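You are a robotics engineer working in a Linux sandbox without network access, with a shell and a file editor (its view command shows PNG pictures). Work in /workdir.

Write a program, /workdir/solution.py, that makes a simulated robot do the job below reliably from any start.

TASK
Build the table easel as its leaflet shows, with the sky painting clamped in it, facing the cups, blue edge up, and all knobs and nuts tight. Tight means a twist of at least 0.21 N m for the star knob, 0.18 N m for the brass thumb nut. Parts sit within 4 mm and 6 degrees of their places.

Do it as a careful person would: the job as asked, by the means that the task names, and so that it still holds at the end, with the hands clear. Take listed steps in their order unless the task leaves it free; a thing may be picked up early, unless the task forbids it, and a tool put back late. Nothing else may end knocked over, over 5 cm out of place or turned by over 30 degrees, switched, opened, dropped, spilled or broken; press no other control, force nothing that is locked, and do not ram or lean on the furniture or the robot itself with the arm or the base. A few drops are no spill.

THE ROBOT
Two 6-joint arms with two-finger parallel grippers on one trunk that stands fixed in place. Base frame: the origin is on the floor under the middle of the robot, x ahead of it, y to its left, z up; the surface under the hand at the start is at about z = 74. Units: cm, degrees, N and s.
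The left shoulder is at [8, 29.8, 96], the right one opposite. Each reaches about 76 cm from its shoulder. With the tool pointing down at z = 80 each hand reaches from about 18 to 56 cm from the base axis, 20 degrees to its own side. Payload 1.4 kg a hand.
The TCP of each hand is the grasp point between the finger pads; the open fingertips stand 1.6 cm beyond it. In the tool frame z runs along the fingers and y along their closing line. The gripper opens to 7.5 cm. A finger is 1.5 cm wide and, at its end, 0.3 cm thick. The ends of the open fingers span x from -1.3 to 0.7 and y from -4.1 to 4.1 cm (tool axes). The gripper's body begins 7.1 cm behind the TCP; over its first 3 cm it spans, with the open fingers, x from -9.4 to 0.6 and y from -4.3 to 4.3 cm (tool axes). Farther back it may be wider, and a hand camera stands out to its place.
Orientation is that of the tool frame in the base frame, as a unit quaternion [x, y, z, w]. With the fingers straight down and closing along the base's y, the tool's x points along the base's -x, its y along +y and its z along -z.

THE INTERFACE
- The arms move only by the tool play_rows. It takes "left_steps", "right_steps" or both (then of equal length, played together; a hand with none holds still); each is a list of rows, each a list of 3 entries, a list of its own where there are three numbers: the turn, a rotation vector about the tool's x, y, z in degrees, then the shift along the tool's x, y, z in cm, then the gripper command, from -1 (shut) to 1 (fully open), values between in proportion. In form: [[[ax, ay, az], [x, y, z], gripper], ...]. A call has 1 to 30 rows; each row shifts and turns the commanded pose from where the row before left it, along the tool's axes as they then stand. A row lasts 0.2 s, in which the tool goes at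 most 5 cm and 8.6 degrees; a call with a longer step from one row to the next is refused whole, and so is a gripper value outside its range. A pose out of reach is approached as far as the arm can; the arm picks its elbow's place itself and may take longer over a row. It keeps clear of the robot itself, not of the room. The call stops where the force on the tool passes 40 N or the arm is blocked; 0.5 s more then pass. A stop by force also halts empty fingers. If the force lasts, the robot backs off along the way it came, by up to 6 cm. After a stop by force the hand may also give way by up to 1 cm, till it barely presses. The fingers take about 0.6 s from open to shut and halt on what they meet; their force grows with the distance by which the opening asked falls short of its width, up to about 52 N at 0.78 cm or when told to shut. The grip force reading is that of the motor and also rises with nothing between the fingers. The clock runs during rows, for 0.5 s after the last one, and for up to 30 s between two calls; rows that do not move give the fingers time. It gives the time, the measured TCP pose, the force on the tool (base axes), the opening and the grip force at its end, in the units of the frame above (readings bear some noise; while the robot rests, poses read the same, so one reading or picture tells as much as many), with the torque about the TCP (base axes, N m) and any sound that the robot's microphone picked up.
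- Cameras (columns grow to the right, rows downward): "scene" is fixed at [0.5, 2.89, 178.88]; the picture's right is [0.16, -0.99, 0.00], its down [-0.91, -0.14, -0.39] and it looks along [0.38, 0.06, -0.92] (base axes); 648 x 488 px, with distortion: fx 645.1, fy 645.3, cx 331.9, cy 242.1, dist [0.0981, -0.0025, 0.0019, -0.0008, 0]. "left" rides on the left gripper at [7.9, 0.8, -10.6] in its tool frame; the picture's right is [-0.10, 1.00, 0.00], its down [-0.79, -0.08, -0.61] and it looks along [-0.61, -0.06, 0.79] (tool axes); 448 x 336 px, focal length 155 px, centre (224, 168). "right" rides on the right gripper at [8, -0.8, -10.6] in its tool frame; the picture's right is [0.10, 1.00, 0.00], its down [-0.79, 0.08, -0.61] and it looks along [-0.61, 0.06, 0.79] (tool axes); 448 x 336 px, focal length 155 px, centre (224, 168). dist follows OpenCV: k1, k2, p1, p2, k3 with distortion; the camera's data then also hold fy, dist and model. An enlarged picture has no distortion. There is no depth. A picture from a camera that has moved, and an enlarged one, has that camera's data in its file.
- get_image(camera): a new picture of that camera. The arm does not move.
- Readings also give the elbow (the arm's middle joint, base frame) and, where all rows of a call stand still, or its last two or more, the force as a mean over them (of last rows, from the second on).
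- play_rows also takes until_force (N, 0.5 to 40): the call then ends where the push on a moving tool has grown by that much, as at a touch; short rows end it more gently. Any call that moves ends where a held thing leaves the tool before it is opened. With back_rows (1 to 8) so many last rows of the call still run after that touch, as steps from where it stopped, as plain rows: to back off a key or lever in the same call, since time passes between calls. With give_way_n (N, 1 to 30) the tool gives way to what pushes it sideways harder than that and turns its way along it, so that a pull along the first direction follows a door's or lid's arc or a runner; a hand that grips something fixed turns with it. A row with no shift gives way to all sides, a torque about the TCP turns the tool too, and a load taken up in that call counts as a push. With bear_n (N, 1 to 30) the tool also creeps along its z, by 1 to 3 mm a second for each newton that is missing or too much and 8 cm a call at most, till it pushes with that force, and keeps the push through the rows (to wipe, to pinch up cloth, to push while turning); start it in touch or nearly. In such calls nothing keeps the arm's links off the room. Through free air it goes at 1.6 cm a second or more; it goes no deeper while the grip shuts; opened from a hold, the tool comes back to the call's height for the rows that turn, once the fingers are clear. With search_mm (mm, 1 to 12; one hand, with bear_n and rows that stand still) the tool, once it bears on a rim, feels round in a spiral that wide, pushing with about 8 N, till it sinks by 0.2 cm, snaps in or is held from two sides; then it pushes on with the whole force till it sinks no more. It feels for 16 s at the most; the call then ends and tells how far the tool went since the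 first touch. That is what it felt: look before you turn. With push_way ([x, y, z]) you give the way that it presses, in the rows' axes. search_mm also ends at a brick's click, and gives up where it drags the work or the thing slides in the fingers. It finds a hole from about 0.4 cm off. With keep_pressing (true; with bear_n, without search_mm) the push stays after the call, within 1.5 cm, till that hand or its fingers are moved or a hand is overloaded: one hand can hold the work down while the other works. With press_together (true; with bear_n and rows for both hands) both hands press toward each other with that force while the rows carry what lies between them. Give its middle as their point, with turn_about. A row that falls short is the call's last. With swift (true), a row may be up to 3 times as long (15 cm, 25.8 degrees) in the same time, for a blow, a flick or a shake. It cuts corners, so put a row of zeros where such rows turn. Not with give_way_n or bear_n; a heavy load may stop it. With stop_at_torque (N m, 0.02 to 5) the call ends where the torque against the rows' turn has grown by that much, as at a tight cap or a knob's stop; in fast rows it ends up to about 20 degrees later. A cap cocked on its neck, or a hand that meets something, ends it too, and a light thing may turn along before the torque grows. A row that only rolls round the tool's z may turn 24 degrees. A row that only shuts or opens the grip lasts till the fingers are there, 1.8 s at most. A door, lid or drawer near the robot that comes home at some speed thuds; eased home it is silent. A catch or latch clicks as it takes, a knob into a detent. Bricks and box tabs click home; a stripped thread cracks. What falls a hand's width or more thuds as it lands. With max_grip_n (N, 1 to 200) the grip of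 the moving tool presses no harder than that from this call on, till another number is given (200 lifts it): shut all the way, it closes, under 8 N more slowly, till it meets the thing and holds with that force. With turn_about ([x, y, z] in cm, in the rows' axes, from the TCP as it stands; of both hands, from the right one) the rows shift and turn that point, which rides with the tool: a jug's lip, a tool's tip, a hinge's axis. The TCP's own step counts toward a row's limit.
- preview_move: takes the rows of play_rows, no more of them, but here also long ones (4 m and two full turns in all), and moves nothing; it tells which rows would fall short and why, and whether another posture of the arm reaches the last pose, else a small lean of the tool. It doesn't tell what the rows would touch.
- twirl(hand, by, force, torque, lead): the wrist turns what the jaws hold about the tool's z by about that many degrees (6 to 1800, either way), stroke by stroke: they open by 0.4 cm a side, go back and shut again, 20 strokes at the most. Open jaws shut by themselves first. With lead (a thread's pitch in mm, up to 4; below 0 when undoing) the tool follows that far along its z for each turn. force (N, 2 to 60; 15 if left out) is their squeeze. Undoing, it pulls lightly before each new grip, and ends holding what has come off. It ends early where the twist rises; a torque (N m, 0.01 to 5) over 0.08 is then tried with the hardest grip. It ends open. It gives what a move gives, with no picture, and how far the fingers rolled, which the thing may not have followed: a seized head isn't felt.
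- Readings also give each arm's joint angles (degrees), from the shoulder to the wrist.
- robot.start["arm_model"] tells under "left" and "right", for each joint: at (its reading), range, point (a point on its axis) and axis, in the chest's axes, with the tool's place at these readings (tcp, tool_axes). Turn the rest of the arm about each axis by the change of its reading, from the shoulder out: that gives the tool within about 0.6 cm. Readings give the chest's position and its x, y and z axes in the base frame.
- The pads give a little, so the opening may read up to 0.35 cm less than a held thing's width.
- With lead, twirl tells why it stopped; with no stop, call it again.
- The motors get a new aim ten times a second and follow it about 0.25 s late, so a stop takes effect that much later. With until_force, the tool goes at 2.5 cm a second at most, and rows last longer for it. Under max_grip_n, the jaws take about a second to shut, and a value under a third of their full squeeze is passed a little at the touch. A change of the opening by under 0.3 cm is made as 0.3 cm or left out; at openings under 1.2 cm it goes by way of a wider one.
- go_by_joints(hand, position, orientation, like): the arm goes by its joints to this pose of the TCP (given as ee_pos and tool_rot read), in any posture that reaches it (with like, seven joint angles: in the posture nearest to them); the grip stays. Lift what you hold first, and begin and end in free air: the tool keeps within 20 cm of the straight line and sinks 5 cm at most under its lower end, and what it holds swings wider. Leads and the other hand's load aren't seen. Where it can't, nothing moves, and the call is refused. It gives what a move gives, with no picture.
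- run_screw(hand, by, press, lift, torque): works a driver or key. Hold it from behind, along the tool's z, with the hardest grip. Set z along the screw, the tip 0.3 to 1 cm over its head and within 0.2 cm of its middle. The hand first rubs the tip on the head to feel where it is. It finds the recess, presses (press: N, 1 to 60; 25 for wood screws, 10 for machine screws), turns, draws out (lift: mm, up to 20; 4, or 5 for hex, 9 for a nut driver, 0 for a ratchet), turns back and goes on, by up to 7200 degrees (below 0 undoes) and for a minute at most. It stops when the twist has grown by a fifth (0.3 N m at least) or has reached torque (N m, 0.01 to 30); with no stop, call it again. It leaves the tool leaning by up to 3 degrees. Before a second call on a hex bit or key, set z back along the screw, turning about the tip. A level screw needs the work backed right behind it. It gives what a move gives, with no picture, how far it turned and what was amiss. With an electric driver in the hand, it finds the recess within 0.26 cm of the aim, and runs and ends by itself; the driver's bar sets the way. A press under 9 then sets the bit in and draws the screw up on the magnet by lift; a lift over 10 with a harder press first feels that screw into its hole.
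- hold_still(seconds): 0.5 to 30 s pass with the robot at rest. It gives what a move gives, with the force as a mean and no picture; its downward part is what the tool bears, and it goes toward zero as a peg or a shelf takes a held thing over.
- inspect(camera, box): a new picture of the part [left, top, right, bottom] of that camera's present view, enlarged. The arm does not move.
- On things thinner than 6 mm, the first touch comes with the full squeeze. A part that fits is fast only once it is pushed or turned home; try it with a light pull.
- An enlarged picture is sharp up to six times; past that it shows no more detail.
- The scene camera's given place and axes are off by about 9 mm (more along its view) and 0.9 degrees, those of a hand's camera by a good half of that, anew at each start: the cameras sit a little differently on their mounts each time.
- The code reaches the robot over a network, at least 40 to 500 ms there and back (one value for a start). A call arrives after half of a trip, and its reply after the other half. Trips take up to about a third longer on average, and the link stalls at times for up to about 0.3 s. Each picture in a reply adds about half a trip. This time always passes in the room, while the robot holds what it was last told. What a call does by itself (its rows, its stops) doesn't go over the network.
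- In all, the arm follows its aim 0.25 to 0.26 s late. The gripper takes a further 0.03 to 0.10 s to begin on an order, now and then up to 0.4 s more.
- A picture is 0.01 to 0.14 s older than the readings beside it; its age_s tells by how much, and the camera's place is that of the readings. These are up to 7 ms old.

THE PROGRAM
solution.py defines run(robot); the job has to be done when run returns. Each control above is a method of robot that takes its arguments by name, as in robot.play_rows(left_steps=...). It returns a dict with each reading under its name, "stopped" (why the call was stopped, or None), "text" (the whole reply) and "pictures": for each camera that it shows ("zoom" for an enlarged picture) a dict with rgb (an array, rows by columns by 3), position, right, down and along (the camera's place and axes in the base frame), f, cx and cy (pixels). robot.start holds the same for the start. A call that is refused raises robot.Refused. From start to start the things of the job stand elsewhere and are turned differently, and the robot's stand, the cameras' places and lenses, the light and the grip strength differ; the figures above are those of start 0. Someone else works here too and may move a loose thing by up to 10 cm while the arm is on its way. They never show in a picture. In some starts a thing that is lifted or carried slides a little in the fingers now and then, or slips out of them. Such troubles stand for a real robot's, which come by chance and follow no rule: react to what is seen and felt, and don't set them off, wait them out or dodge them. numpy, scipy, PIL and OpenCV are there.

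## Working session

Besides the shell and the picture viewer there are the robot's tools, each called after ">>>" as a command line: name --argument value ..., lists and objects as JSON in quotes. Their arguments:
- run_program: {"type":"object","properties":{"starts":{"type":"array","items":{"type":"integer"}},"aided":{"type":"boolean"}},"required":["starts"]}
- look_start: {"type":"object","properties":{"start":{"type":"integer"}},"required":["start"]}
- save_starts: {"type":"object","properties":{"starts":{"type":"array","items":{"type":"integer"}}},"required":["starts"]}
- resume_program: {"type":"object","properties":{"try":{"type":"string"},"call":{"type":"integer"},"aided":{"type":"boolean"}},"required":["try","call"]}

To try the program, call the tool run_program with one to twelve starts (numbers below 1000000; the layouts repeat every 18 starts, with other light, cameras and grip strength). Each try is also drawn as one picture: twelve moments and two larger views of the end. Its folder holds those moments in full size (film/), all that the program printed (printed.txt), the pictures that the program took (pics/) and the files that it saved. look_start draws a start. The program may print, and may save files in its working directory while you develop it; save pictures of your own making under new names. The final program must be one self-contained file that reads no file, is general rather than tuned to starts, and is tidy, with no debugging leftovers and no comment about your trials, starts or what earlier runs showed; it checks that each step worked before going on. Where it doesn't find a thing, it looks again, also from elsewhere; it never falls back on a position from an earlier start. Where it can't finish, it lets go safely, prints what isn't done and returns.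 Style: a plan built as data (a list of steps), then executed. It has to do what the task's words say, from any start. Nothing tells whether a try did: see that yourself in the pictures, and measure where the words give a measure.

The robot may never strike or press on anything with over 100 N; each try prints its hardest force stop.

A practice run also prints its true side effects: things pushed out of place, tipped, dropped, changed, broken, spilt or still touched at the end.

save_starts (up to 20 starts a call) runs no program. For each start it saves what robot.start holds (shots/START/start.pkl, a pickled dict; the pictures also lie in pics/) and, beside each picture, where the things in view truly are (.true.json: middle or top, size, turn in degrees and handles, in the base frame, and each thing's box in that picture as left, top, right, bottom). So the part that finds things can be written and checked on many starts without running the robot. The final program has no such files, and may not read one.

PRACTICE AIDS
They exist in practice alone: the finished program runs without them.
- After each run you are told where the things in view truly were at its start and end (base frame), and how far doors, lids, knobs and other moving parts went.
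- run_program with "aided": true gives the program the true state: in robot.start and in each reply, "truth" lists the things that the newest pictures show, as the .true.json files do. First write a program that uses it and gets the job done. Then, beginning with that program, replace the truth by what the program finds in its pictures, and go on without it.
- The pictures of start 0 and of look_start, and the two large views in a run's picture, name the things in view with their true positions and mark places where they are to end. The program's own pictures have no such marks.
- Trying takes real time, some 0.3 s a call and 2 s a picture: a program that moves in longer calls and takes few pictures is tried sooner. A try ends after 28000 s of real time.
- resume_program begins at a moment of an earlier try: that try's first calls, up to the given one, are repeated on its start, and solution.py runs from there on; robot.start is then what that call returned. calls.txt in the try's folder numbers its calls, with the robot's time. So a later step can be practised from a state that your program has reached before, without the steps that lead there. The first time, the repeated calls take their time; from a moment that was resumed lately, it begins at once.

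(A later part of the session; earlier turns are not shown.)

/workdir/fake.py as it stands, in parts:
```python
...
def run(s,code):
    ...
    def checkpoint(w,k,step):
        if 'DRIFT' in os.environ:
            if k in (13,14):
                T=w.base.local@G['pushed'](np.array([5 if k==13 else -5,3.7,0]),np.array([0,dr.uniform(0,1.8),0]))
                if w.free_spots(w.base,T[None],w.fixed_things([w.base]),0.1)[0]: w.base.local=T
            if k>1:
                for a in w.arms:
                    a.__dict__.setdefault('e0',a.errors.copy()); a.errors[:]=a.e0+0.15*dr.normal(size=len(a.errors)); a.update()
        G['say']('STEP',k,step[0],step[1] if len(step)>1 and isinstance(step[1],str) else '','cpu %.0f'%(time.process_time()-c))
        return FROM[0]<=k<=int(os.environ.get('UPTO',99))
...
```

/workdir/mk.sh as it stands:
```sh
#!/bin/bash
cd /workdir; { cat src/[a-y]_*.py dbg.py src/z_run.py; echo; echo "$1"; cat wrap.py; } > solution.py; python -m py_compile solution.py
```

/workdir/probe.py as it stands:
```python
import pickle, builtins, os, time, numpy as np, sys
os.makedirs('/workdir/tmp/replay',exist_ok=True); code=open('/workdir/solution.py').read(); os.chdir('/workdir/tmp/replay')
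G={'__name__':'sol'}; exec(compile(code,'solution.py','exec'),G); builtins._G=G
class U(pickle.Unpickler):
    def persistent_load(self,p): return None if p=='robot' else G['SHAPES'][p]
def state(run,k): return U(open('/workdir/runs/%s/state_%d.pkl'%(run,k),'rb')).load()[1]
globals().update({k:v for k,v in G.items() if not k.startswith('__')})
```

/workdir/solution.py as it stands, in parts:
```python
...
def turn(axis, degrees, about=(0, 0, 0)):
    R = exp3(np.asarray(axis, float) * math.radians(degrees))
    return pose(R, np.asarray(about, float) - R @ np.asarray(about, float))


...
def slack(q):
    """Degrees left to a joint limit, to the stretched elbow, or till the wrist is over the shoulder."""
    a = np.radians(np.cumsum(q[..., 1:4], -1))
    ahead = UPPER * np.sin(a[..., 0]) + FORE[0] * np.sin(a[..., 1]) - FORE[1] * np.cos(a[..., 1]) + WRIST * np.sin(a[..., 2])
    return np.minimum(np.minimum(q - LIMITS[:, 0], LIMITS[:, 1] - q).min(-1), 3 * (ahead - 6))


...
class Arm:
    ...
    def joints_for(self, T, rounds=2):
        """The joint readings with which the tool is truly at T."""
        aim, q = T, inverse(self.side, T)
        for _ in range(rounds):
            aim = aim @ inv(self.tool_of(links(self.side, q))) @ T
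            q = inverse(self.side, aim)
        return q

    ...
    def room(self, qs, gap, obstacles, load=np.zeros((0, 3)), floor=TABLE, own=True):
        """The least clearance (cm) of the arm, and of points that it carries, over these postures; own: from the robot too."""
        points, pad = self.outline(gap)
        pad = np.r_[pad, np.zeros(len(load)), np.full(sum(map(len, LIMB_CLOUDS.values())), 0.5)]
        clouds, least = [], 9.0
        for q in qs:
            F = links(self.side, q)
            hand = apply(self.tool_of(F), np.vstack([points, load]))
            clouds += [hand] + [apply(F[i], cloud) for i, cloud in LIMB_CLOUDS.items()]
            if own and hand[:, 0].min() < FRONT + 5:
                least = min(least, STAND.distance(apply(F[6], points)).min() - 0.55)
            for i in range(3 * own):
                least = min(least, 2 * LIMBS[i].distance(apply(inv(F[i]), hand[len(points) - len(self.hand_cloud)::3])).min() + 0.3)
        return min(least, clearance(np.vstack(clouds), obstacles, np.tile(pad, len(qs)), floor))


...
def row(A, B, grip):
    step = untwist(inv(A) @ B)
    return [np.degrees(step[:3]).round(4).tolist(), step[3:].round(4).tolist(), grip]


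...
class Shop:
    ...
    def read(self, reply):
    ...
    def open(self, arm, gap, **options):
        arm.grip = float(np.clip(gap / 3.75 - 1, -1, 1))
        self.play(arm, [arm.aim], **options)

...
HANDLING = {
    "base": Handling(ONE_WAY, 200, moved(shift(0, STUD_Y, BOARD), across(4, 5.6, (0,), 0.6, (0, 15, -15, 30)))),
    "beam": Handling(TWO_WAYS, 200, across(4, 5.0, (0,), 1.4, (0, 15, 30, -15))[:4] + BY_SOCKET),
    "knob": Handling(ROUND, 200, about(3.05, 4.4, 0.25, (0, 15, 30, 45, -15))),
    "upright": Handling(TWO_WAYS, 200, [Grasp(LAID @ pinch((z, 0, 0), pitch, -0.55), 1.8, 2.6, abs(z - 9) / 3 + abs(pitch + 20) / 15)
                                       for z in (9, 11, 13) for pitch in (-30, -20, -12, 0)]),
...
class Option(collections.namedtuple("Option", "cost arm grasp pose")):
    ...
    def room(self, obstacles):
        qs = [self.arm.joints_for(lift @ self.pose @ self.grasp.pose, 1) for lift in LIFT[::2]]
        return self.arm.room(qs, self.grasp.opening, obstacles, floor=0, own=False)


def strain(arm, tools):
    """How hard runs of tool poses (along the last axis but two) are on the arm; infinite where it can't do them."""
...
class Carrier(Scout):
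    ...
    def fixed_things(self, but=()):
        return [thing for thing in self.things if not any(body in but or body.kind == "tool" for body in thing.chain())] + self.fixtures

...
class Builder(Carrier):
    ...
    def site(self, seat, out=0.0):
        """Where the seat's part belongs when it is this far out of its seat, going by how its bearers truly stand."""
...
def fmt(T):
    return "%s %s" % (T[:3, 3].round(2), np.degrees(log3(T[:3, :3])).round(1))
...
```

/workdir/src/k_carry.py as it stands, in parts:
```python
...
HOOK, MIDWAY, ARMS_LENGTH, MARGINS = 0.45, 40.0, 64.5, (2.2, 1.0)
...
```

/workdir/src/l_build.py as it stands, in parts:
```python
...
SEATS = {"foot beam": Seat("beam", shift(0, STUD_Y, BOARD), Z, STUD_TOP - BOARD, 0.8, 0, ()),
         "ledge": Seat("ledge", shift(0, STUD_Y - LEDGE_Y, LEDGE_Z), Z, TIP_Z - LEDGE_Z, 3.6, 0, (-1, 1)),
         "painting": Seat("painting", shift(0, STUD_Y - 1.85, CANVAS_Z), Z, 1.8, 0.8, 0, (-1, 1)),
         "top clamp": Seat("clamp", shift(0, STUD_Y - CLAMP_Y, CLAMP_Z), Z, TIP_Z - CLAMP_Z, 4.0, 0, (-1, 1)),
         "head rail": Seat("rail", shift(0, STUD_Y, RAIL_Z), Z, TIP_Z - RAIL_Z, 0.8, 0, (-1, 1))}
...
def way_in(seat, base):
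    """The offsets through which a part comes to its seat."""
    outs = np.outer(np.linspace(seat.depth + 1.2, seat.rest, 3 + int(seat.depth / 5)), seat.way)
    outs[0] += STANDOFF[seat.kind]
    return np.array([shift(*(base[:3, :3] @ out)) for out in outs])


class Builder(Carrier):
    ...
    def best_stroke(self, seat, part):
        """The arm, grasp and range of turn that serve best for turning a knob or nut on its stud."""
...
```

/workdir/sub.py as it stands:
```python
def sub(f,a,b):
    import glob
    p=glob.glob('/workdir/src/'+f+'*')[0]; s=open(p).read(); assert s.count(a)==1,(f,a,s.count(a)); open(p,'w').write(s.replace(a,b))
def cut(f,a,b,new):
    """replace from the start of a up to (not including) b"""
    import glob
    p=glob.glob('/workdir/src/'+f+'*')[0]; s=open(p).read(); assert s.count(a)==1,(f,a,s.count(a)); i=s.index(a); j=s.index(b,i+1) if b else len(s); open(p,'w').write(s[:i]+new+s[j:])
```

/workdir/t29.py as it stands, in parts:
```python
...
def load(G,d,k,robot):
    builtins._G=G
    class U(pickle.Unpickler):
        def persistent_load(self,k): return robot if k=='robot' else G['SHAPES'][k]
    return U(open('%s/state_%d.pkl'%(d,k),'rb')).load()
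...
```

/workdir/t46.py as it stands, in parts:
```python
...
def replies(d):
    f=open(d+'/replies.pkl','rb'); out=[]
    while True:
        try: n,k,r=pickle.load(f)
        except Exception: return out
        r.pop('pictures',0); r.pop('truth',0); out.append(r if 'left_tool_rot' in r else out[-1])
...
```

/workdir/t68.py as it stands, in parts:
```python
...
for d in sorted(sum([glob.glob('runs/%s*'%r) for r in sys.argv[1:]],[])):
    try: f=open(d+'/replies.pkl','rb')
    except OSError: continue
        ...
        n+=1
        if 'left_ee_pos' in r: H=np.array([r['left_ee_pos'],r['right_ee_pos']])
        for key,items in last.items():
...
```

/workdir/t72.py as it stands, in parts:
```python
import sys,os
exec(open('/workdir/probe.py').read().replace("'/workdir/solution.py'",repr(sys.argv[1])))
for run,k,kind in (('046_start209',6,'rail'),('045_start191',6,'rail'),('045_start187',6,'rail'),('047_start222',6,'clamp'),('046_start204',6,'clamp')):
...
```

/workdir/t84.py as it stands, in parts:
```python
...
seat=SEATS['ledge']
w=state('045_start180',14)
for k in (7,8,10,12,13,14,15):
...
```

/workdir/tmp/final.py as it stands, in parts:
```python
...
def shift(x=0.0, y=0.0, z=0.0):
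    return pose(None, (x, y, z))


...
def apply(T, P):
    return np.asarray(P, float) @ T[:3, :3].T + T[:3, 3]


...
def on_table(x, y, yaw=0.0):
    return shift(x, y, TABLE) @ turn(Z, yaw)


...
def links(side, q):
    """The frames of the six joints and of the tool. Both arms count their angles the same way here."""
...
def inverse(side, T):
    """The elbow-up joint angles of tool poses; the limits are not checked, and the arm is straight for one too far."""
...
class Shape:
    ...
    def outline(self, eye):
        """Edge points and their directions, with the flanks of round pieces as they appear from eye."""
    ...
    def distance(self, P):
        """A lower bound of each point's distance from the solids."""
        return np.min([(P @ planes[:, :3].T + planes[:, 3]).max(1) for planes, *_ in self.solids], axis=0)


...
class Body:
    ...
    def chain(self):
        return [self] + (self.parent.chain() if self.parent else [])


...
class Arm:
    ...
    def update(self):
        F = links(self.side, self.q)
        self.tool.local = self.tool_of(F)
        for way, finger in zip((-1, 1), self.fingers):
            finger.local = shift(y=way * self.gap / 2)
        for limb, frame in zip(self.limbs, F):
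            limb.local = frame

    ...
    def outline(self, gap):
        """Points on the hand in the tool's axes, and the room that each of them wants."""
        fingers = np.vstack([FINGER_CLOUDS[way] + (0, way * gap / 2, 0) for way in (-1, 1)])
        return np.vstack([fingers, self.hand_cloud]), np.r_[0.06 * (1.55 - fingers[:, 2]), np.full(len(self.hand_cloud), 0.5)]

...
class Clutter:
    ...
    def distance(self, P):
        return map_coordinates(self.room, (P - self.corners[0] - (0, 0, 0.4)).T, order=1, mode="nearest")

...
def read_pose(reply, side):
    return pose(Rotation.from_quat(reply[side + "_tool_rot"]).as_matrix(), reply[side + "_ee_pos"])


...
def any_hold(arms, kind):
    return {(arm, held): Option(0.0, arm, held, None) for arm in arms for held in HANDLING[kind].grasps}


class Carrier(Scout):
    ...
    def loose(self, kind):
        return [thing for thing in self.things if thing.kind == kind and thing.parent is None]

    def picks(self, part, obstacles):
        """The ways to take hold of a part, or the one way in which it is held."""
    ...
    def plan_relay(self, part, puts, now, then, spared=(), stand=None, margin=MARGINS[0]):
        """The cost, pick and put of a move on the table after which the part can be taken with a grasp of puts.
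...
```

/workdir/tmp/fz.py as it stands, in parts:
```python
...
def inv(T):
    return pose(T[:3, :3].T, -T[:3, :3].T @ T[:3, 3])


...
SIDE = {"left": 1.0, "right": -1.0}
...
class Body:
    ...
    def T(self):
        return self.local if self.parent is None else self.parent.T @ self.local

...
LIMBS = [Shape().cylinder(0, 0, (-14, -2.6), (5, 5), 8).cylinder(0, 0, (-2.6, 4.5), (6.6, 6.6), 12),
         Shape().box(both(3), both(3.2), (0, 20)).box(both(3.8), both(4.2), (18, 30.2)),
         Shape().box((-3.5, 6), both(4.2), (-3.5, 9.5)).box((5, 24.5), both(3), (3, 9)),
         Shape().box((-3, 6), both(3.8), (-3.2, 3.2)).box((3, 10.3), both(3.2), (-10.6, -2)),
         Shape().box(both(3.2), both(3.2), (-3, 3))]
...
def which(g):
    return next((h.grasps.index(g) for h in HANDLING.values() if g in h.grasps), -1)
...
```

```bash
cd /workdir; top -bn1 | head -10 | tail -5; grep -E "STEP|stroke|turned" tmp/fake4_21/log.txt | sed -n '1,8p;24,44p' | cut -c1-150; echo; grep -E "STEP|stroke|choose|shift|place" tmp/fake1_21/log.txt | cut -c1-130 | tail -42; grep -E "STEP|touch|choose|shift" tmp/fake7_21/log.txt | cut -c1-120 | sed -n 14,50p
```

```text
  PID USER      PR  NI    VIRT    RES    SHR S  %CPU  %MEM     TIME+ COMMAND
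    1 root      10 -10   68952  16356  10036 S   0.0   0.4   5:39.07 process_a+
    2 root      20   0       0      0      0 S   0.0   0.0   0:00.01 kthreadd
    3 root      20   0       0      0      0 S   0.0   0.0   0:00.00 pool_work+
   0 #0 STEP 0 survey  cpu 0
  10 #2 STEP 1 mount foot beam cpu 0
  50 #17 STEP 2 mount left knob cpu 1
  92 #31 STEP 3 tighten left knob cpu 2
  92 #31 stroke left [0.1 0.  1.8] [  0. 180.   0.] 510.0 340.0
 122 #40 turned 170 170 out 0.42 dragged 0.0 None [0.   0.01 0.  ] [-0. -0.  0.] [39.05  7.56 74.  ] [ -0.   -0.  -90.4]
 131 #44 turned 340 170 out 0.37 dragged 0.0 None [0.   0.01 0.  ] [-0.  0.  0.] [39.05  7.56 74.  ] [ -0.   -0.  -90.4]
 140 #48 turned 510 170 out 0.32 dragged 0.0 None [0.   0.01 0.  ] [-0.  0.  0.] [39.05  7.56 74.  ] [ -0.   -0.  -90.4]
 319 #121 turned 850 170 out 0.21 dragged 0.0 None [-0.   -0.01 -0.03] [ 0. -0.  0.] [39.05  7.56 74.  ] [ -0.   -0.  -90.4]
 328 #125 turned 1020 170 out 0.16 dragged 0.0 None [-0.   -0.01 -0.03] [ 0. -0.  0.] [39.05  7.56 74.  ] [ -0.   -0.  -90.4]
 341 #130 turned 1175 155 out 0.11 dragged 0.0 torque [-0.   -0.01 -0.03] [ 0. -0.  0.] [39.05  7.56 74.  ] [ -0.   -0.  -90.4]
 353 #135 turned 1267 92 out 0.08 dragged 0.0 torque [-0.   -0.01 -0.03] [ 0. -0.  0.] [39.05  7.56 74.  ] [ -0.   -0.  -90.4]
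 366 #140 turned 1360 92 out 0.05 dragged 0.0 torque [-0.   -0.01 -0.03] [ 0. -0.  0.] [39.05  7.56 74.  ] [ -0.   -0.  -90.4]
 378 #145 turned 1452 92 out 0.02 dragged 0.0 torque [-0.   -0.01 -0.03] [ 0. -0.  0.] [39.05  7.56 74.  ] [ -0.   -0.  -90.4]
 391 #150 turned 1545 92 out 0.00 dragged 0.0 torque [-0.   -0.01 -0.03] [ 0. -0.  0.] [39.05  7.56 74.  ] [ -0.   -0.  -90.4]
 403 #155 turned 1637 92 out 0.00 dragged 0.0 torque [-0.   -0.01 -0.03] [ 0. -0.  0.] [39.05  7.56 74.  ] [ -0.   -0.  -90.4]
 415 #160 turned 1730 92 out 0.00 dragged 0.0 torque [-0.   -0.01 -0.03] [ 0. -0.  0.] [39.05  7.56 74.  ] [ -0.   -0.  -90.4]
 428 #165 turned 1822 92 out 0.00 dragged 0.0 torque [-0.   -0.01 -0.03] [ 0. -0.  0.] [39.05  7.56 74.  ] [ -0.   -0.  -90.4]
 440 #170 turned 1915 92 out 0.00 dragged 0.0 torque [-0.   -0.01 -0.03] [ 0. -0.  0.] [39.05  7.56 74.  ] [ -0.   -0.  -90.4]
 453 #175 turned 2007 92 out 0.00 dragged 0.0 torque [-0.   -0.01 -0.03] [ 0. -0.  0.] [39.05  7.56 74.  ] [ -0.   -0.  -90.4]
 465 #180 turned 2100 92 out 0.00 dragged 0.0 torque [-0.   -0.01 -0.03] [ 0. -0.  0.] [39.05  7.56 74.  ] [ -0.   -0.  -90.4]
 477 #185 turned 2192 92 out 0.00 dragged 0.0 torque [-0.   -0.01 -0.03] [ 0. -0.  0.] [39.05  7.56 74.  ] [ -0.   -0.  -90.4]
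 490 #190 turned 2285 92 out 0.00 dragged 0.0 torque [-0.   -0.01 -0.03] [ 0. -0.  0.] [39.05  7.56 74.  ] [ -0.   -0.  -90.4]
 502 #195 turned 2377 92 out 0.00 dragged 0.0 torque [-0.   -0.01 -0.03] [ 0. -0.  0.] [39.05  7.56 74.  ] [ -0.   -0.  -90.4]
 515 #200 turned 2470 92 out 0.00 dragged 0.0 torque [-0.   -0.01 -0.03] [ 0. -0.  0.] [39.05  7.56 74.  ] [ -0.   -0.  -90.4]
 527 #205 turned 2562 92 out 0.00 dragged 0.0 torque [-0.   -0.01 -0.03] [ 0. -0.  0.] [39.05  7.56 74.  ] [ -0.   -0.  -90.4]
 539 #210 turned 2655 92 out 0.00 dragged 0.0 torque [-0.   -0.01 -0.03] [ 0. -0.  0.] [39.05  7.56 74.  ] [ -0.   -0.  -90.4]
 552 #215 turned 2747 92 out 0.00 dragged 0.0 torque [-0.   -0.01 -0.03] [ 0. -0.  0.] [39.05  7.56 74.  ] [ -0.   -0.  -90.4]
 564 #220 turned 2840 92 out 0.00 dragged 0.0 torque [-0.   -0.01 -0.03] [ 0. -0.  0.] [39.05  7.56 74.  ] [ -0.   -0.  -90.4]

 405 #151 place [44. -4. 74.] [  0.   0. -80.] 91.2 147.8 ['clamp']
 405 #151 place [40. -6. 74.] [  0.   0. -70.] 91.4 117.2 ['clamp', 'rail']
 405 #151 place [36. 10. 74.] [  0.   0. -90.] 91.9 119.3 []
 405 #151 place [40. 10. 74.] [  -0.   -0. -120.] 92.6 105.1 []
 405 #151 place [42.  8. 74.] [  -0.   -0. -130.] 92.9 105.8 []
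 405 #151 place [40. -2. 74.] [  0.   0. -70.] 93.2 115.3 ['clamp', 'rail']
 405 #151 place [42.  2. 74.] [  0.   0. -50.] 93.9 111.3 ['clamp']
 405 #151 place [38. 10. 74.] [  -0.   -0. -110.] 94.2 107.3 []
 405 #151 place [38. -6. 74.] [  0.   0. -80.] 94.4 109.0 ['clamp', 'rail']
 405 #151 place [36.  2. 74.] [  -0.   -0. -100.] 94.4 108.3 ['rail']
 405 #151 place [40.  2. 74.] [  0.   0. -70.] 95.6 120.2 ['clamp', 'rail']
 405 #151 place [38. -6. 74.] [  -0.   -0. -100.] 97.2 inf ['clamp', 'rail']
 405 #151 place [40. -2. 74.] [  -0.   -0. -100.] 99.1 114.5 ['clamp', 'rail']
 405 #151 place [38. 12. 74.] [  0.   0. -80.] 99.4 inf ['upright']
 405 #151 place [40.  2. 74.] [  0.   0. -90.] 99.8 inf ['clamp', 'rail', 'nut']
 405 #151 place [40.  4. 74.] [  -0.   -0. -120.] 101.4 112.3 ['rail', 'nut']
 405 #151 place [40. 10. 74.] [  -0.   -0. -100.] 101.7 113.8 ['nut']
 405 #151 place [36.  4. 74.] [  0.   0. -90.] 101.8 inf ['clamp', 'rail']
 405 #151 shift base left 4 [40. 10. 74.] [  -0.   -0. -120.]
 439 #162 STEP 8 gather  cpu 91
 439 #162 STEP 9 lay_ready  cpu 92
 439 #162 shift peg left 7 [42. 48. 74.] [ 0.  0. 30.]
 486 #177 STEP 10 mount right upright cpu 104
 486 #177 choose upright 4.7 left 1
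 535 #191 STEP 11 mount left upright cpu 109
 535 #191 choose upright 4.0 left 6
 592 #206 STEP 12 mount right peg cpu 115
 592 #206 choose peg 2.1 left 1
 659 #222 STEP 13 mount left peg cpu 118
 659 #222 choose peg 2.3 left 1
 733 #241 STEP 14 mount ledge cpu 120
 733 #241 shift ledge left 6 [30. 39. 74.] [ -0.  -0. -90.]
 777 #255 choose ledge 0.7 right 5
 862 #284 STEP 15 mount painting cpu 122
 862 #284 choose painting 12.4 right 16
 904 #298 STEP 16 mount top clamp cpu 123
 904 #298 choose clamp 4.4 right 26
 943 #311 STEP 17 mount head rail cpu 124
 943 #311 choose rail 2.6 right 7
 983 #326 STEP 18 mount left nut cpu 124
 983 #326 choose nut 0.7 left 1
1032 #341 STEP 19 tighten left nut cpu 125
 420 #165 shift base left 0 [36. 20. 74.] [  0.   0. -50.]
 458 #178 STEP 8 gather  cpu 96
 458 #178 STEP 9 lay_ready  cpu 98
 458 #178 shift ledge left 6 [42. 51. 74.] [  0.   0. -30.]
 486 #189 shift cup right 4 [ 24. -15.  74.] [ 0.  0. 45.]
 525 #202 STEP 10 mount right upright cpu 110
 525 #202 choose upright 2.2 left 1
 582 #218 STEP 11 mount left upright cpu 113
 582 #218 choose upright 3.0 left 9
 648 #236 STEP 12 mount right peg cpu 115
 648 #236 choose peg 8.2 left 7
 716 #254 STEP 13 mount left peg cpu 118
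 716 #254 choose peg 8.2 left 7
 786 #273 STEP 14 mount ledge cpu 121
 786 #273 touch base left [37.55 35.42 76.75] [  23.5 -178.5   -0. ] [[-0.0, -0.0, 0.0], [-3.0, -2.6, 0.0]]
 816 #282 choose ledge 3.8 left 2
 890 #310 STEP 15 mount painting cpu 125
 890 #310 choose painting 7.8 left 12
 939 #326 STEP 16 mount top clamp cpu 126
 939 #326 choose clamp 1.6 left 2
 981 #340 STEP 17 mount head rail cpu 127
 981 #340 choose rail 4.9 left 15
1018 #353 STEP 18 mount left nut cpu 127
1018 #353 choose nut 0.6 left 1
1060 #366 STEP 19 tighten left nut cpu 128
1236 #449 STEP 20 mount right nut cpu 130
1236 #449 choose nut 1.4 left 2
1278 #463 STEP 21 tighten right nut cpu 131
1444 #541 STEP 22 mount left cup cpu 132
1444 #541 choose cup 2.0 right 2
1499 #557 STEP 23 mount right cup cpu 138
1499 #557 choose cup 5.1 left 6
1555 #574 STEP 24 stand_clear  cpu 141
```

```bash
cd /workdir; tail -5 tmp/fake1_21/log.txt | cut -c1-200; grep -h "stroke" runs/04[5-7]*/log.txt | awk '{print $4, $(NF-1)-$NF}' | sort | uniq -c | tr '\n' ';'; cat > t85.py <<'E'
from probe import *
import time
w=state('045_start189',21)
for a in w.arms: a.errors[:]=0; a.update()
w.things=[b for b in w.things if b.chain()[-1] is w.base]; w.fixtures=w.fixtures[:1]
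def span(name):
    try: a,h,s,e=w.best_stroke(SEATS[name],w.seated[name]); return '%s%d:%3d'%(a.side[0],which(h),s-e)
    except Trouble: return '  none'
t=time.time()
for s in ((40,10,-120),(41,9,-125),(42,8,-125),(43,9,-120),(43,9,-115),(44,8,-130),(44,14,-50),(44,14,-35),(44,4,-70),(46,4,-70)):
    w.base.local=on_table(*s); print(s,span('left nut'),span('right nut'),round(time.time()-t))
E
python t85.py
```

```text
1087 #355   play r 27  [  4.69 -61.77 108.7 ] F [-0.7, -0.9, -0.4] M [0.04, -0.03, -0.01] gap 3.7 
1087 #355 TROUBLE tighten no hand can turn the nut 
1087 #355 TROUBLE tighten no hand can turn the nut 
1087 #355 TROUBLE tighten no hand can turn the nut 
1087 #355 END cpu 128 real 132
      2 left 100;      4 left 110;      9 left 120;     27 left 130;      1 left 140;     40 left 170;      1 left 60;      1 left 90;      2 right 110;      1 right 150;      7 right 170;(40, 10, -120) l2:130 l2:120 0
(41, 9, -125) l2:120 l2:120 1
(42, 8, -125) l2:120 l2:120 1
(43, 9, -120) l2:110 l2:110 1
(43, 9, -115) l2:120 l2:120 2
(44, 8, -130) l2:110 l2:110 2
(44, 14, -50) l1:130 l2:110 2
(44, 14, -35) l2:130 l2:110 2
(44, 4, -70) l2:120 l2: 90 3
(46, 4, -70) l2:110 l2: 70 3
```

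```bash
cd /workdir; grep -E "seated|snug" tmp/fake1_21/log.txt | cut -c1-120 | tail -5; grep -hE "seated head rail|seated foot" runs/04[3-7]*/log.txt | sed 's/.*seated \(....\).*\[\(.*\)\] \[.*\] 0.*/\1 \2/' | cut -c1-40 | awk '{print $1,$4}' | tr '\n' ';' | cut -c1-1200
```

```text
 862 #284 seated ledge [ 0.    0.   -0.19] [ 0.  0. -0.] 1.0 1.0 []
 904 #298 seated painting [ 0.    0.   -0.18] [ 0.  0. -0.] 1.0 1.0 []
 943 #311 seated top clamp [ 0.    0.   -0.21] [ 0.  0. -0.] 1.0 1.0 []
 983 #326 seated head rail [-0.   -0.   -0.18] [  0.   0. 180.] 1.0 1.0 []
1032 #341 seated left nut [0.   0.   0.59] [ 0.  0. 90.] 1.0 1.0 []
foot 0.03;head -0.02;foot 0.09;foot 0.04;head 0.06;foot -0.03;head -0.;foot 0.04;foot -0.07;head 0.02;foot -0.03;head -0.07;foot -0.06;1694 head;foot 0.14;foot -0.05;head 0.01;foot 0.09;head -0.02;foot 0.01;head 0.02;foot 0.05;head 0.07;foot -0.01;head 0.08;foot 0.05;head 0.07;foot 0.03;head -0.05;foot 0.05;1476 head;foot 0.12;head -0.09;foot -0.05;head -0.07;foot -0.01;head 0.11;foot 0.;head 0.03;foot -0.07;head -0.06;foot -0.04;head 0.06;foot 0.06;foot 0.14;head 0.04;foot 0.01;foot 0.;1776 head;foot -0.;head 0.2;foot 0.08;head 0.01;foot 0.03;head 0.05;
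```

```bash
cd /workdir; export OMP_NUM_THREADS=1; cat > t86.py <<'E'
import fake,os,numpy as np,itertools
G=fake.run(1,open('/workdir/solution.py').read()); globals().update({k:v for k,v in G.items() if not k.startswith('__')})
w=G['W']; seat=SEATS['left nut']; part=w.seated['left nut']; print(fmt(w.base.T)); obstacles=w.fixed_things([part])
for arm in w.arms:
  print(arm.errors.round(1))
  for held in HANDLING['nut'].grasps:
    angles=np.arange(0,360,10); tools=np.array([[w.site(seat,out)@turn(Z,a)@held.pose for out in (seat.rest+2.2,0.1)] for a in angles])
    free=np.isfinite(strain(arm,tools)); row=[]
    for k in np.flatnonzero(free):
        qs=np.array([arm.joints_for(T,1) for T in tools[k]]); row.append('%d:%.0f/%.0f/%.2f'%(angles[k],*slack(qs),arm.room(qs,held.opening,obstacles)))
    print(arm.side,which(held),*row[::2])
E
(DRIFT=1 FUZZ=21 UPTO=18 python t86.py > tmp/a.txt 2>&1 & DRIFT=1 FUZZ=21 K='TROUBLE|Error|File|LIMIT|touch base' python fake.py 8 > tmp/b.txt 2>&1; wait); cat tmp/a.txt tmp/b.txt | cut -c1-260
```

```text
The easel is built.
== 1 128s sim 1032 pics 262 calls 341

[40.61  9.68 74.  ] [  -0.    -0.  -120.3]
[ 1.   1.2 -1.6 -0.1 -0.6 -0.9 -0.6 -0.6 -2.  -0.4 -0.4 -0.1 -0.8 -0.5 -0.6 -0.4 -1.  -1.  -1.  -1.3  1.3 -0.2  0.  -0.  -0.3  0.2 -0.1  0. ]
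left 0 60:-6/6/-2.30 80:3/13/-0.42 100:6/15/-0.65 120:2/12/-1.17
left 1 40:-4/6/-2.85 60:15/22/-0.16 80:24/31/0.42 100:26/33/0.39 120:22/29/0.28 140:11/19/-0.88
left 2 30:-7/3/-2.83 50:22/29/-0.62 70:37/43/0.42 90:43/50/0.41 110:42/48/0.41 130:33/40/0.42 150:15/22/-0.25
left 3
left 4
left 5
[ 0.   1.4  0.   0.7 -0.1 -1.4 -0.7  1.4  0.8  0.6  1.6  1.5  0.1 -0.3  0.4  0.5 -0.9  0.1  0.6  0.2 -0.6  0.5 -0.1  0.   0.3 -0.1 -0.1 -0.1]
right 0
right 1
right 2
right 3
right 4
right 5
Try 1 at 'mount left upright' was broken off: no hand can bring the upright to its seat.
Try 2 at 'mount left upright' was broken off: no hand can bring the upright to its seat.
Try 3 at 'mount left upright' was broken off: no hand can bring the upright to its seat.
Try 4 at 'mount left upright' was broken off: no hand can bring the upright to its seat.
Try 5 at 'mount left upright' was broken off: no hand can bring the upright to its seat.
Try 6 at 'mount left upright' was broken off: no hand can bring the upright to its seat.
Try 7 at 'mount left upright' was broken off: no hand can bring the upright to its seat.
Try 8 at 'mount left upright' was broken off: no hand can bring the upright to its seat.
Stopped, because no hand can bring the upright to its seat. Not done: mount left upright; mount right peg; mount left peg; mount ledge; mount painting; mount top clamp; mount head rail; mount left nut; tighten left nut; mount right nut; tighten right nut; moun
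== 8 207s sim 629 pics 142 calls 230
 562 #215 TROUBLE mount no hand can bring the upright to its seat 
 562 #215 TROUBLE mount no hand can bring the upright to its seat 
 603 #223 TROUBLE mount no hand can bring the upright to its seat 
 603 #223 TROUBLE mount no hand can bring the upright to its seat 
 603 #223 TROUBLE mount no hand can bring the upright to its seat 
 625 #228 TROUBLE mount no hand can bring the upright to its seat 
 625 #228 TROUBLE mount no hand can bring the upright to its seat 
 625 #228 TROUBLE mount no hand can bring the upright to its seat 
```

```bash
cd /workdir; cat > t87.py <<'E'
from probe import *
import glob,re,collections
w=state('045_start180',14); a=w.arms[0]; points,_=a.outline(7.5); hc=a.hand_cloud[::3]
def own(side,q):
    F=links(side,q); H=apply(F[6],w.arms[side=='right'].hand_cloud[::3]); r=[2*LIMBS[i].distance(apply(inv(F[i]),H)).min()+0.3 for i in range(3)]
    return min(r),int(np.argmin(r))
rows=[]; texts=collections.Counter()
for d in sorted(glob.glob('/workdir/runs/04[3-7]_start*')):
    try:
        R=[]; f=open(d+'/replies.pkl','rb')
        while True:
            try: R.append(pickle.load(f))
            except EOFError: break
    except Exception as e: print(d,e); continue
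    if len(R)==1: R=R[0]
    low=[]
    for r in R:
        while isinstance(r,(tuple,list)): r=[x for x in r if isinstance(x,dict)][-1] if any(isinstance(x,dict) for x in r) else None
        if not r or 'left_ee_pos' not in r: continue
        t=r.get('text','')
        for m in re.findall(r'[^.\n]*(?:itself|own |out of reach|fell short|fall short)[^.\n]*',t): texts[re.sub(r'[-\d.]+','#',m)[:150]]+=1
        for side in SIDE:
            q=inverse(side,read_pose(r,side)); low.append((*own(side,q),side,q.round().tolist()))
    low.sort(); print(d[-12:],int(d.split('start')[1])%18,len(R),round(low[0][0],2),low[0][1:]) if low else print(d,type(R[0]))
print(texts)
seat=SEATS['ledge']; w.base.local=on_table(37.1,13.5,-58)
for k in (0,2):
    g=HANDLING['ledge'].grasps[k]; q=a.joints_for(way_in(seat,w.base.T)[0]@w.site(seat)@g.pose,1); print(k,own('left',q),a.room([q],7,[]),q.round())
E
timeout 300 python t87.py; cat wrap.py | head -40
```

```text
043_start163 1 1279 1.03 (2, 'left', [-13.0, 12.0, 81.0, 74.0, -38.0, -71.0])
043_start170 8 651 2.39 (2, 'left', [-19.0, 6.0, 159.0, -67.0, 19.0, 7.0])
043_start171 9 1253 0.94 (2, 'left', [-28.0, 26.0, 65.0, 71.0, -43.0, -68.0])
043_start173 11 99 1.21 (0, 'left', [-22.0, 8.0, 150.0, 32.0, -7.0, 27.0])
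043_start174 12 1313 1.24 (2, 'left', [-6.0, 10.0, 84.0, 76.0, -36.0, -75.0])
043_start175 13 711 2.37 (2, 'right', [-14.0, 22.0, 72.0, 71.0, 14.0, 40.0])
043_start176 14 1415 1.23 (2, 'left', [-27.0, 28.0, 62.0, 72.0, -43.0, -65.0])
043_start177 15 1374 2.05 (2, 'right', [37.0, 55.0, 60.0, 65.0, -29.0, -87.0])
/workdir/runs/044_start11 [Errno 2] No such file or directory: '/workdir/runs/044_start11/replies.pkl'
045_start180 0 1285 2.45 (2, 'left', [6.0, 36.0, 90.0, 84.0, -8.0, 23.0])
045_start183 3 444 2.2 (2, 'left', [-31.0, 53.0, 62.0, 61.0, -14.0, -79.0])
045_start187 7 1282 1.55 (2, 'right', [17.0, 64.0, 46.0, 64.0, -27.0, -74.0])
045_start188 8 1248 0.88 (2, 'left', [-12.0, 28.0, 62.0, 73.0, -44.0, -66.0])
045_start189 9 1317 0.91 (2, 'left', [-16.0, 31.0, 57.0, 75.0, -43.0, -69.0])
045_start191 11 1367 1.03 (2, 'left', [-21.0, 11.0, 83.0, 73.0, -37.0, -70.0])
045_start193 13 1192 1.1 (2, 'left', [-27.0, 16.0, 77.0, 76.0, -34.0, -69.0])
045_start194 14 1276 0.9 (2, 'left', [-24.0, 29.0, 60.0, 75.0, -43.0, -69.0])
046_start199 1 1204 2.09 (2, 'left', [-27.0, -9.0, 103.0, 83.0, -23.0, -89.0])
046_start200 2 1644 1.05 (2, 'left', [-1.0, 20.0, 74.0, 77.0, -44.0, -73.0])
046_start201 3 1523 1.08 (2, 'left', [-7.0, 8.0, 84.0, 75.0, -32.0, -68.0])
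046_start202 4 1170 1.43 (2, 'left', [-8.0, 17.0, 78.0, 75.0, -45.0, -80.0])
046_start203 5 1284 1.27 (2, 'left', [-6.0, 15.0, 78.0, 77.0, -38.0, -76.0])
046_start204 6 1350 1.04 (2, 'left', [-17.0, 13.0, 81.0, 75.0, -34.0, -68.0])
046_start208 10 1129 1.04 (2, 'left', [-22.0, 17.0, 74.0, 75.0, -32.0, -64.0])
046_start209 11 1351 1.02 (2, 'left', [-18.0, 11.0, 82.0, 72.0, -36.0, -67.0])
047_start218 2 430 2.73 (2, 'right', [-25.0, 21.0, 86.0, 81.0, -4.0, 24.0])
047_start219 3 1374 0.93 (2, 'left', [-12.0, 23.0, 68.0, 74.0, -43.0, -70.0])
047_start222 6 1029 2.23 (2, 'left', [-35.0, 53.0, 63.0, 62.0, -16.0, -81.0])
047_start223 7 98 2.74 (2, 'right', [-25.0, 21.0, 87.0, 81.0, -4.0, 24.0])
047_start228 12 1236 1.27 (2, 'left', [-9.0, 20.0, 74.0, 76.0, -46.0, -77.0])
047_start231 15 1391 2.12 (2, 'right', [37.0, 57.0, 58.0, 65.0, -29.0, -88.0])
047_start232 16 1351 1.14 (2, 'left', [-15.0, 27.0, 59.0, 76.0, -30.0, -61.0])
047_start233 17 1329 0.95 (2, 'left', [-14.0, 23.0, 69.0, 73.0, -44.0, -71.0])
Counter({"right hand out of reach, approached as far as the arm can: row # (row #: the arm would meet the robot's body; short by #": 86, "left hand out of reach, approached as far as the arm can: row # (row #: the arm would meet the robot's body; short by #": 4, 'right hand out of reach, approached as far as the arm can: row # (row #: joint # at its end (# is at the shoulder); short by #': 2, "left hand out of reach, approached as far as the arm can: row # (row #: the arm can't take that pose from this posture; short by #": 1})
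0 (np.float64(3.8419569314695705), 2) -0.21751617733680179 [  1. -11. 106.  61. -38. -47.]
2 (np.float64(3.6338498052678316), 2) 0.022805089275936996 [  3. -12. 109.  58. -42. -47.]
_run = run
def run(robot):
    try: _run(robot)
    except Exception: say(traceback.format_exc()); print(traceback.format_exc()[-400:])
    say("END cpu %.0f real %.0f" % (_time.process_time(), _time.time() - _T0))
```

```bash
cd /workdir; grep -E "STEP|choose|shift|relay|moved|touch" tmp/fake8_21/log.txt | cut -c1-130 | tail -32
```

```text
   0 #0 STEP 0 survey  cpu 0
   0 #0 moved knob [34.84 -1.92 74.  ] [0.  0.  0.5] [31.59  1.49 74.  ] [0.  0.  0.5]
  13 #2 STEP 1 mount foot beam cpu 1
  13 #2 choose beam 6.8 left 3
  66 #20 STEP 2 mount left knob cpu 2
  66 #20 choose knob 0.8 left 1
  97 #31 STEP 3 tighten left knob cpu 3
 202 #79 STEP 4 mount right knob cpu 4
 202 #79 choose knob 3.8 left 3
 236 #91 STEP 5 tighten right knob cpu 5
 343 #143 STEP 6 gather  cpu 6
 343 #143 STEP 7 face_easel  cpu 7
 343 #143 shift base left 3 [30. 15. 74.] [ -0.  -0. -90.]
 376 #155 shift nut left 2 [48. 27. 74.] [ 0.  0. 75.]
 407 #166 shift base left 1 [40. 16. 74.] [  0.   0. -50.]
 439 #178 STEP 8 gather  cpu 145
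 439 #178 touch upright left [57.4  32.18 76.9 ] [ 78.7 136.3  17.5] [[-0.0, 0.0, 0.0], [-4.5, 0.0, 0.0]]
 463 #186 STEP 9 lay_ready  cpu 156
 463 #186 relay upright inf inf
 463 #186 relay ledge 11.9 11.6
 463 #186 relay clamp inf 9.0
 463 #186 shift clamp right 26 [ 42. -12.  74.] [  0.   0. -75.]
 500 #199 STEP 10 mount right upright cpu 167
 500 #199 choose upright 9.2 left 7
 562 #215 STEP 11 mount left upright cpu 168
```

```bash
cd /workdir; export OMP_NUM_THREADS=1; grep -n "def slack" -A12 src/a_geom.py; cat > e91.py <<'E'
from sub import *
sub('e_','''            for i in range(3 * own):
                least = min(least, 2 * LIMBS[i].distance(apply(inv(F[i]), hand[len(points) - len(self.hand_cloud)::3])).min() + 0.3)
''','''            for i in range(3 * own):
                least = min(least, 2 * LIMBS[i].distance(apply(inv(F[i]) @ F[6], np.vstack([self.hand_cloud, load])[::3])).min() - 0.3)
''')
E
python e91.py; ./mk.sh; cat > t86.py <<'E'
import fake,os,sys,pickle
G=fake.run(int(sys.argv[1]),open('/workdir/solution.py').read())
import builtins; builtins._G=G
E
cat dbg.py | sed -n 1,200p | grep -n "def checkpoint" -B22 -A22 | cut -c1-170
```

```text
152:def slack(q):
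153-    """Degrees left to a joint limit, to the stretched elbow, or till the wrist is over the shoulder."""
154-    a = np.radians(np.cumsum(q[..., 1:4], -1))
155-    ahead = UPPER * np.sin(a[..., 0]) + FORE[0] * np.sin(a[..., 1]) - FORE[1] * np.cos(a[..., 1]) + WRIST * np.sin(a[..., 2])
156-    return np.minimum(np.minimum(q - LIMITS[:, 0], LIMITS[:, 1] - q).min(-1), 3 * (ahead - 6))
39-        self.robot, self.start, self.Refused = robot, robot.start, robot.Refused
40-        self.f = open("replies.pkl", "wb"); self.save("start", {}, robot.start)
41-    def save(self, name, k, r):
42-        r = dict(r); r["pictures"] = {c: dict(p, rgb=cv2.imencode(".png", p["rgb"])[1]) for c, p in (r.get("pictures") or {}).items()}
43-        pickle.dump((name, k, r), self.f); self.f.flush()
44-    def __getattr__(self, name):
45-        def call(**k):
46-            r = getattr(self.robot, name)(**k); self.save(name, k, r); _C[0] += 1; return r
47-        return call
48-_C = [0]
49-import sys, types, os
50-def _expose():
51-    m = sys.modules.setdefault(__name__, types.ModuleType(__name__)); m.__dict__.update(globals())
52-class _P(pickle.Pickler):
53-    def persistent_id(self, o):
54-        if isinstance(o, Shape):
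55-            return next((k for k, s in SHAPES.items() if s is o), None)
56-        return "robot" if isinstance(o, Rec) else None
57-    def reducer_override(self, o):
58-        if isinstance(o, type) and globals().get(o.__name__) is o: return (eval, ("__import__('builtins')._G[%r]" % o.__name__,))
59-        return NotImplemented
60-RESUME = None; UPTO = 99
61:def checkpoint(w, k, step):
62-    if RESUME and k < RESUME[1] or k > UPTO: return False
63-    _P(open("state_%s.pkl" % k, "wb")).dump((_C[0], w)); say("STEP", k, *step[:1], step[1] if len(step) > 1 and isinstance(step[1], str) else "", "cpu %.0f real %.0f" 
64-    return True
65-def begin(robot):
66-    return restore(robot, "/workdir/runs/%s/state_%d.pkl" % RESUME) if RESUME else Builder(Rec(robot))
67-def restore(robot, path):
68-    import builtins; builtins._G = globals()
69-    rec = Rec(robot)
70-    class U(pickle.Unpickler):
71-        def persistent_load(self, k): return rec if k == "robot" else SHAPES[k]
72-    _C[0], w = U(open(path, "rb")).load()
73-    upgrade(w)
74-    return w
75-def truths(w, kind):
76-    return [(t["centre"], t["yaw"], t["tilt"]) for t in w.reply.get("truth", []) if NAMES.get(t["name"]) in (kind, "base")]
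77-def which(g):
78-    return next((h.grasps.index(g) for h in HANDLING.values() if g in h.grasps), -1)
79-def upgrade(w):
80-    for a in w.arms: a.taken_by = getattr(a, 'taken_by', a.grasp)
81-    if not hasattr(w, "holder"):
82-        p = w.parts[7]; w.holder = Body("holder", HOLDER, np.eye(4), p); w.fixtures.append(w.holder)
83-        if p.parent or abs(p.T[2, 3] - TABLE - 0.8) > 0.2: w.holder.parent = None; w.holder.local = shift(0, 0, 0)
```

```bash
cd /workdir; export OMP_NUM_THREADS=1; sed -i 's/\[::3\])).min() - 0.3)/[::3])).min() - 0.4)/' src/e_arm.py; ./mk.sh; python - <<'E'
s=open('fake.py').read()
s=s.replace("""        G['say']('STEP',k""","""        rb,w.robot=w.robot,None; G['_P'](open('state_%d.pkl'%k,'wb')).dump((0,w)); w.robot=rb
        G['say']('STEP',k""")
open('fake.py','w').write(s)
s=open('probe.py').read()
s=s.replace("'/workdir/runs/%s/state_%d.pkl'%(run,k)","'/workdir/%s/%s/state_%d.pkl'%('tmp' if run.startswith('fake') else 'runs',run,k)")
open('probe.py','w').write(s)
E
cat src/f_plan.py | sed -n 1,79p | head -50; (DRIFT=1 FUZZ=21 K='TROUBLE|Error|File|LIMIT|OWN|touch base' python fake.py 8 > tmp/a.txt 2>&1 & DRIFT=1 FUZZ=21 K='TROUBLE|Error|File|LIMIT|OWN|touch base' python fake.py 1 9 > tmp/b.txt 2>&1; wait); cat tmp/a.txt tmp/b.txt | cut -c1-160 | uniq -f2
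```

```text
# ---------------------------------------------------------------- finding a way for an arm

JOINT_PACE = np.array([1.0, 1.0, 0.8, 0.5, 0.45, 0.3])


def between(a, b, step=3.0):
    n = max(1, math.ceil(np.abs((b - a) * JOINT_PACE).max() / step))
    return [a + (b - a) * (k + 1) / n for k in range(n)]


def line_of(A, B, cm=1.5, degrees=5.0):
    """Poses on the straight way from A to B, without A."""
    far, angle = gap_between(A, B)
    n = max(1, math.ceil(far / cm), math.ceil(angle / degrees))
    return [blend(A, B, (k + 1) / n) for k in range(n)]


def find_way(arm, goal, obstacles, rng, margin):
    """Postures that lead from the present one to the goal and keep the margin, or as much of it as the ends do."""
    start, gap = arm.q, max(arm.gap, 3.75 * (1 + arm.grip) if arm.load is None else 0)
    load = np.zeros((0, 3)) if arm.load is None else apply(arm.load.local, arm.load.shape.cloud(1.0))
    ends = [(q, arm.room([q], gap, obstacles, load) - 0.25) for q in (start, goal)]

    def free(a, b):
        qs = np.array(between(a, b, 1.0))
        grown = [room + (margin - 0.4) / 10 * np.maximum(0, np.abs((qs - end) * JOINT_PACE).max(1) - 2) for end, room in ends]
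        needs = np.minimum(margin, np.min(grown, 0)).round(1)
        tested = (needs < 1.1) | (np.arange(len(qs))[::-1] % 3 == 0)
        for need in np.unique(needs[tested])[::-1]:
            some = qs[tested & (needs == need)]
            if any(arm.room(some[k::3], gap, obstacles, load) < need for k in range(min(3, len(some)))):
                return False
        return True

    def shortened(way):
        short = [way[0]]
        while len(way) > 1:
            k = next((k for k in range(len(way) - 1, 1, -1) if free(way[0], way[k])), 1)
            way = way[k:]
            short.append(way[0])
        return short

    def eased(q, again=True):
        """Free ways on from q that raise the hand or draw it back; from a tight place, after a move to the side."""
        T = forward(arm.side, q)
        plain = [shift(z=h) @ T for h in (4, 9, 16)] + [shift(z=h) @ T @ shift(z=-6) for h in (0, 6)]
        aside = [shift(*(far * turn(Z, yaw)[:3, 0])) @ T for far in (12, 8, 4) for yaw in range(0, 360, 45)]
        slant = [shift(*rng.uniform((-6, -6, 0), (6, 6, 12))) @ T for _ in range(25)]
The easel is built.
== 8 192s sim 1334 pics 360 calls 485

The easel is built.
== 1 87s sim 1463 pics 364 calls 544

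The easel is built.
== 9 128s sim 1526 pics 368 calls 556
```

```bash
cd /workdir; export OMP_NUM_THREADS=1; grep -E "shift|touch|relay" tmp/fake8_21/log.txt | cut -c1-120 | head; cat > t88.py <<'E'
from probe import *
w=state('fake8_21',8)
for t in w.things: print('   ',t.kind,fmt(t.T))
w.base.local=on_table(40,16,-50)
ups=w.loose('upright'); far=max(ups,key=lambda u:u.T[0,3])
for dx in (0,-4):
    far.local=shift(dx)@far.local
    now=w.fixed_things(); picks=w.picks(far,now)
    print(fmt(far.T),'picks',[(a.side,which(g),round(float(o.cost),1)) for (a,g),o in picks.items()])
    for n in ('right upright','left upright'):
        puts=w.puts(SEATS[n],w.fixed_things([far])); print(n,[(a.side,which(g),round(float(o.cost),1)) for (a,g),o in puts.items()])
        print([ (m,w.plan_relay(far,puts,now,now,margin=m)[0]) for m in MARGINS], w.plan_relay(far,any_hold(w.arms,'upright'),now,now,margin=1.0)[0])
E
python t88.py
```

```text
 288 #115 shift base left 0 [33. 15. 74.] [ -0.  -0. -90.]
 318 #126 shift nut left 2 [57. 12. 74.] [  0.   0. -30.]
 348 #137 shift base left 0 [40. 14. 74.] [  0.   0. -60.]
 376 #148 relay ledge 11.7 11.8
 376 #148 relay clamp inf inf
 376 #148 relay nut inf 1.7
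 376 #148 shift nut left 0 [48. 24. 74.] [ 0.  0. 15.]
    base [40. 14. 74.] [  0.   0. -60.]
    beam [43.25 15.88 75.77] [  0.   0. -60.]
    ledge [36.22 45.01 74.  ] [ 0.   0.  -6.1]
    clamp [ 44.11 -10.55  74.  ] [  0.    0.  -89.9]
    upright [27.16 38.53 74.9 ] [-69.5  69.  -69. ]
    upright [33.22 33.25 74.9 ] [-68.1  71.  -71. ]
    rail [26.89 -7.92 74.  ] [ 0.   0.  80.2]
    painting [ 54.11 -14.53  74.8 ] [  0.   0. -69.]
    cup [ 31.41 -22.84  74.  ] [ 0.   0.  -0.5]
    cup [ 35.21 -14.81  74.  ] [ 0.   0.  -0.5]
    knob [38.25 24.54 79.67] [  0.   0. -60.]
    knob [48.25  7.21 79.69] [  0.   0. -60.]
    nut [57. 12. 74.] [  0.   0. -30.]
    nut [55.79  1.77 74.  ] [ 0.   0.  -0.5]
    peg [60.81 26.64 74.  ] [ 0.   0.  -0.2]
    peg [51.25 49.93 74.  ] [ 0.   0.  -0.2]
[33.22 33.25 74.9 ] [-68.1  71.  -71. ] picks [('left', 1, 5.4), ('left', 2, 0.5), ('left', 3, 0.0), ('left', 7, 0.0), ('left', 11, 0.0)]
right upright [('left', 0, 1.0), ('left', 1, 2.0), ('left', 2, 3.9), ('left', 4, 1.0), ('left', 5, 2.0), ('left', 6, 3.9), ('left', 7, 7.1), ('left', 8, 1.0), ('left', 9, 2.0), ('left', 10, 3.9), ('left', 11, 7.1), ('right', 0, 0.1), ('right', 1, 0.1), ('right', 2, 0.1), ('right', 4, 0.1), ('right', 5, 0.1), ('right', 6, 0.1), ('right', 7, 1.9), ('right', 8, 0.1), ('right', 9, 0.1), ('right', 10, 0.1), ('right', 11, 1.2)]
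[(2.2, inf), (1.0, np.float64(3.8130893112160598))] 1.7691715000521893
left upright [('left', 0, 0.9), ('left', 1, 1.7), ('left', 2, 3.4), ('left', 4, 0.9), ('left', 5, 1.7), ('left', 6, 3.4), ('left', 8, 0.9), ('left', 9, 1.7), ('left', 10, 3.4), ('right', 0, 0.3), ('right', 1, 0.3), ('right', 2, 0.3), ('right', 4, 0.3), ('right', 5, 0.3), ('right', 6, 0.3), ('right', 7, 1.0), ('right', 8, 0.3), ('right', 9, 0.3), ('right', 10, 0.3), ('right', 11, 0.6)]
[(2.2, inf), (1.0, np.float64(3.5442673510407223))] 1.7691715000521893
[29.22 33.25 74.9 ] [-68.1  71.  -71. ] picks [('left', 0, 7.8), ('left', 9, 5.5), ('left', 5, 2.0), ('left', 1, 1.7), ('left', 3, 1.0), ('left', 10, 0.5), ('left', 2, 0.5), ('left', 6, 0.2), ('left', 7, 0.0), ('left', 11, 0.0)]
right upright [('left', 0, 1.0), ('left', 1, 2.0), ('left', 2, 3.9), ('left', 4, 1.0), ('left', 5, 2.0), ('left', 6, 3.9), ('left', 7, 7.1), ('left', 8, 1.0), ('left', 9, 2.0), ('left', 10, 3.9), ('left', 11, 7.1), ('right', 0, 0.1), ('right', 1, 0.1), ('right', 2, 0.1), ('right', 4, 0.1), ('right', 5, 0.1), ('right', 6, 0.1), ('right', 7, 1.9), ('right', 8, 0.1), ('right', 9, 0.1), ('right', 10, 0.1), ('right', 11, 1.2)]
[(2.2, inf), (1.0, np.float64(3.767833505897827))] 1.7239156947339571
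left upright [('left', 0, 0.9), ('left', 1, 1.7), ('left', 2, 3.4), ('left', 4, 0.9), ('left', 5, 1.7), ('left', 6, 3.4), ('left', 8, 0.9), ('left', 9, 1.7), ('left', 10, 3.4), ('right', 0, 0.3), ('right', 1, 0.3), ('right', 2, 0.3), ('right', 4, 0.3), ('right', 5, 0.3), ('right', 6, 0.3), ('right', 7, 1.0), ('right', 8, 0.3), ('right', 9, 0.3), ('right', 10, 0.3), ('right', 11, 0.6)]
[(2.2, inf), (1.0, np.float64(3.4990115457224906))] 1.7239156947339571
```

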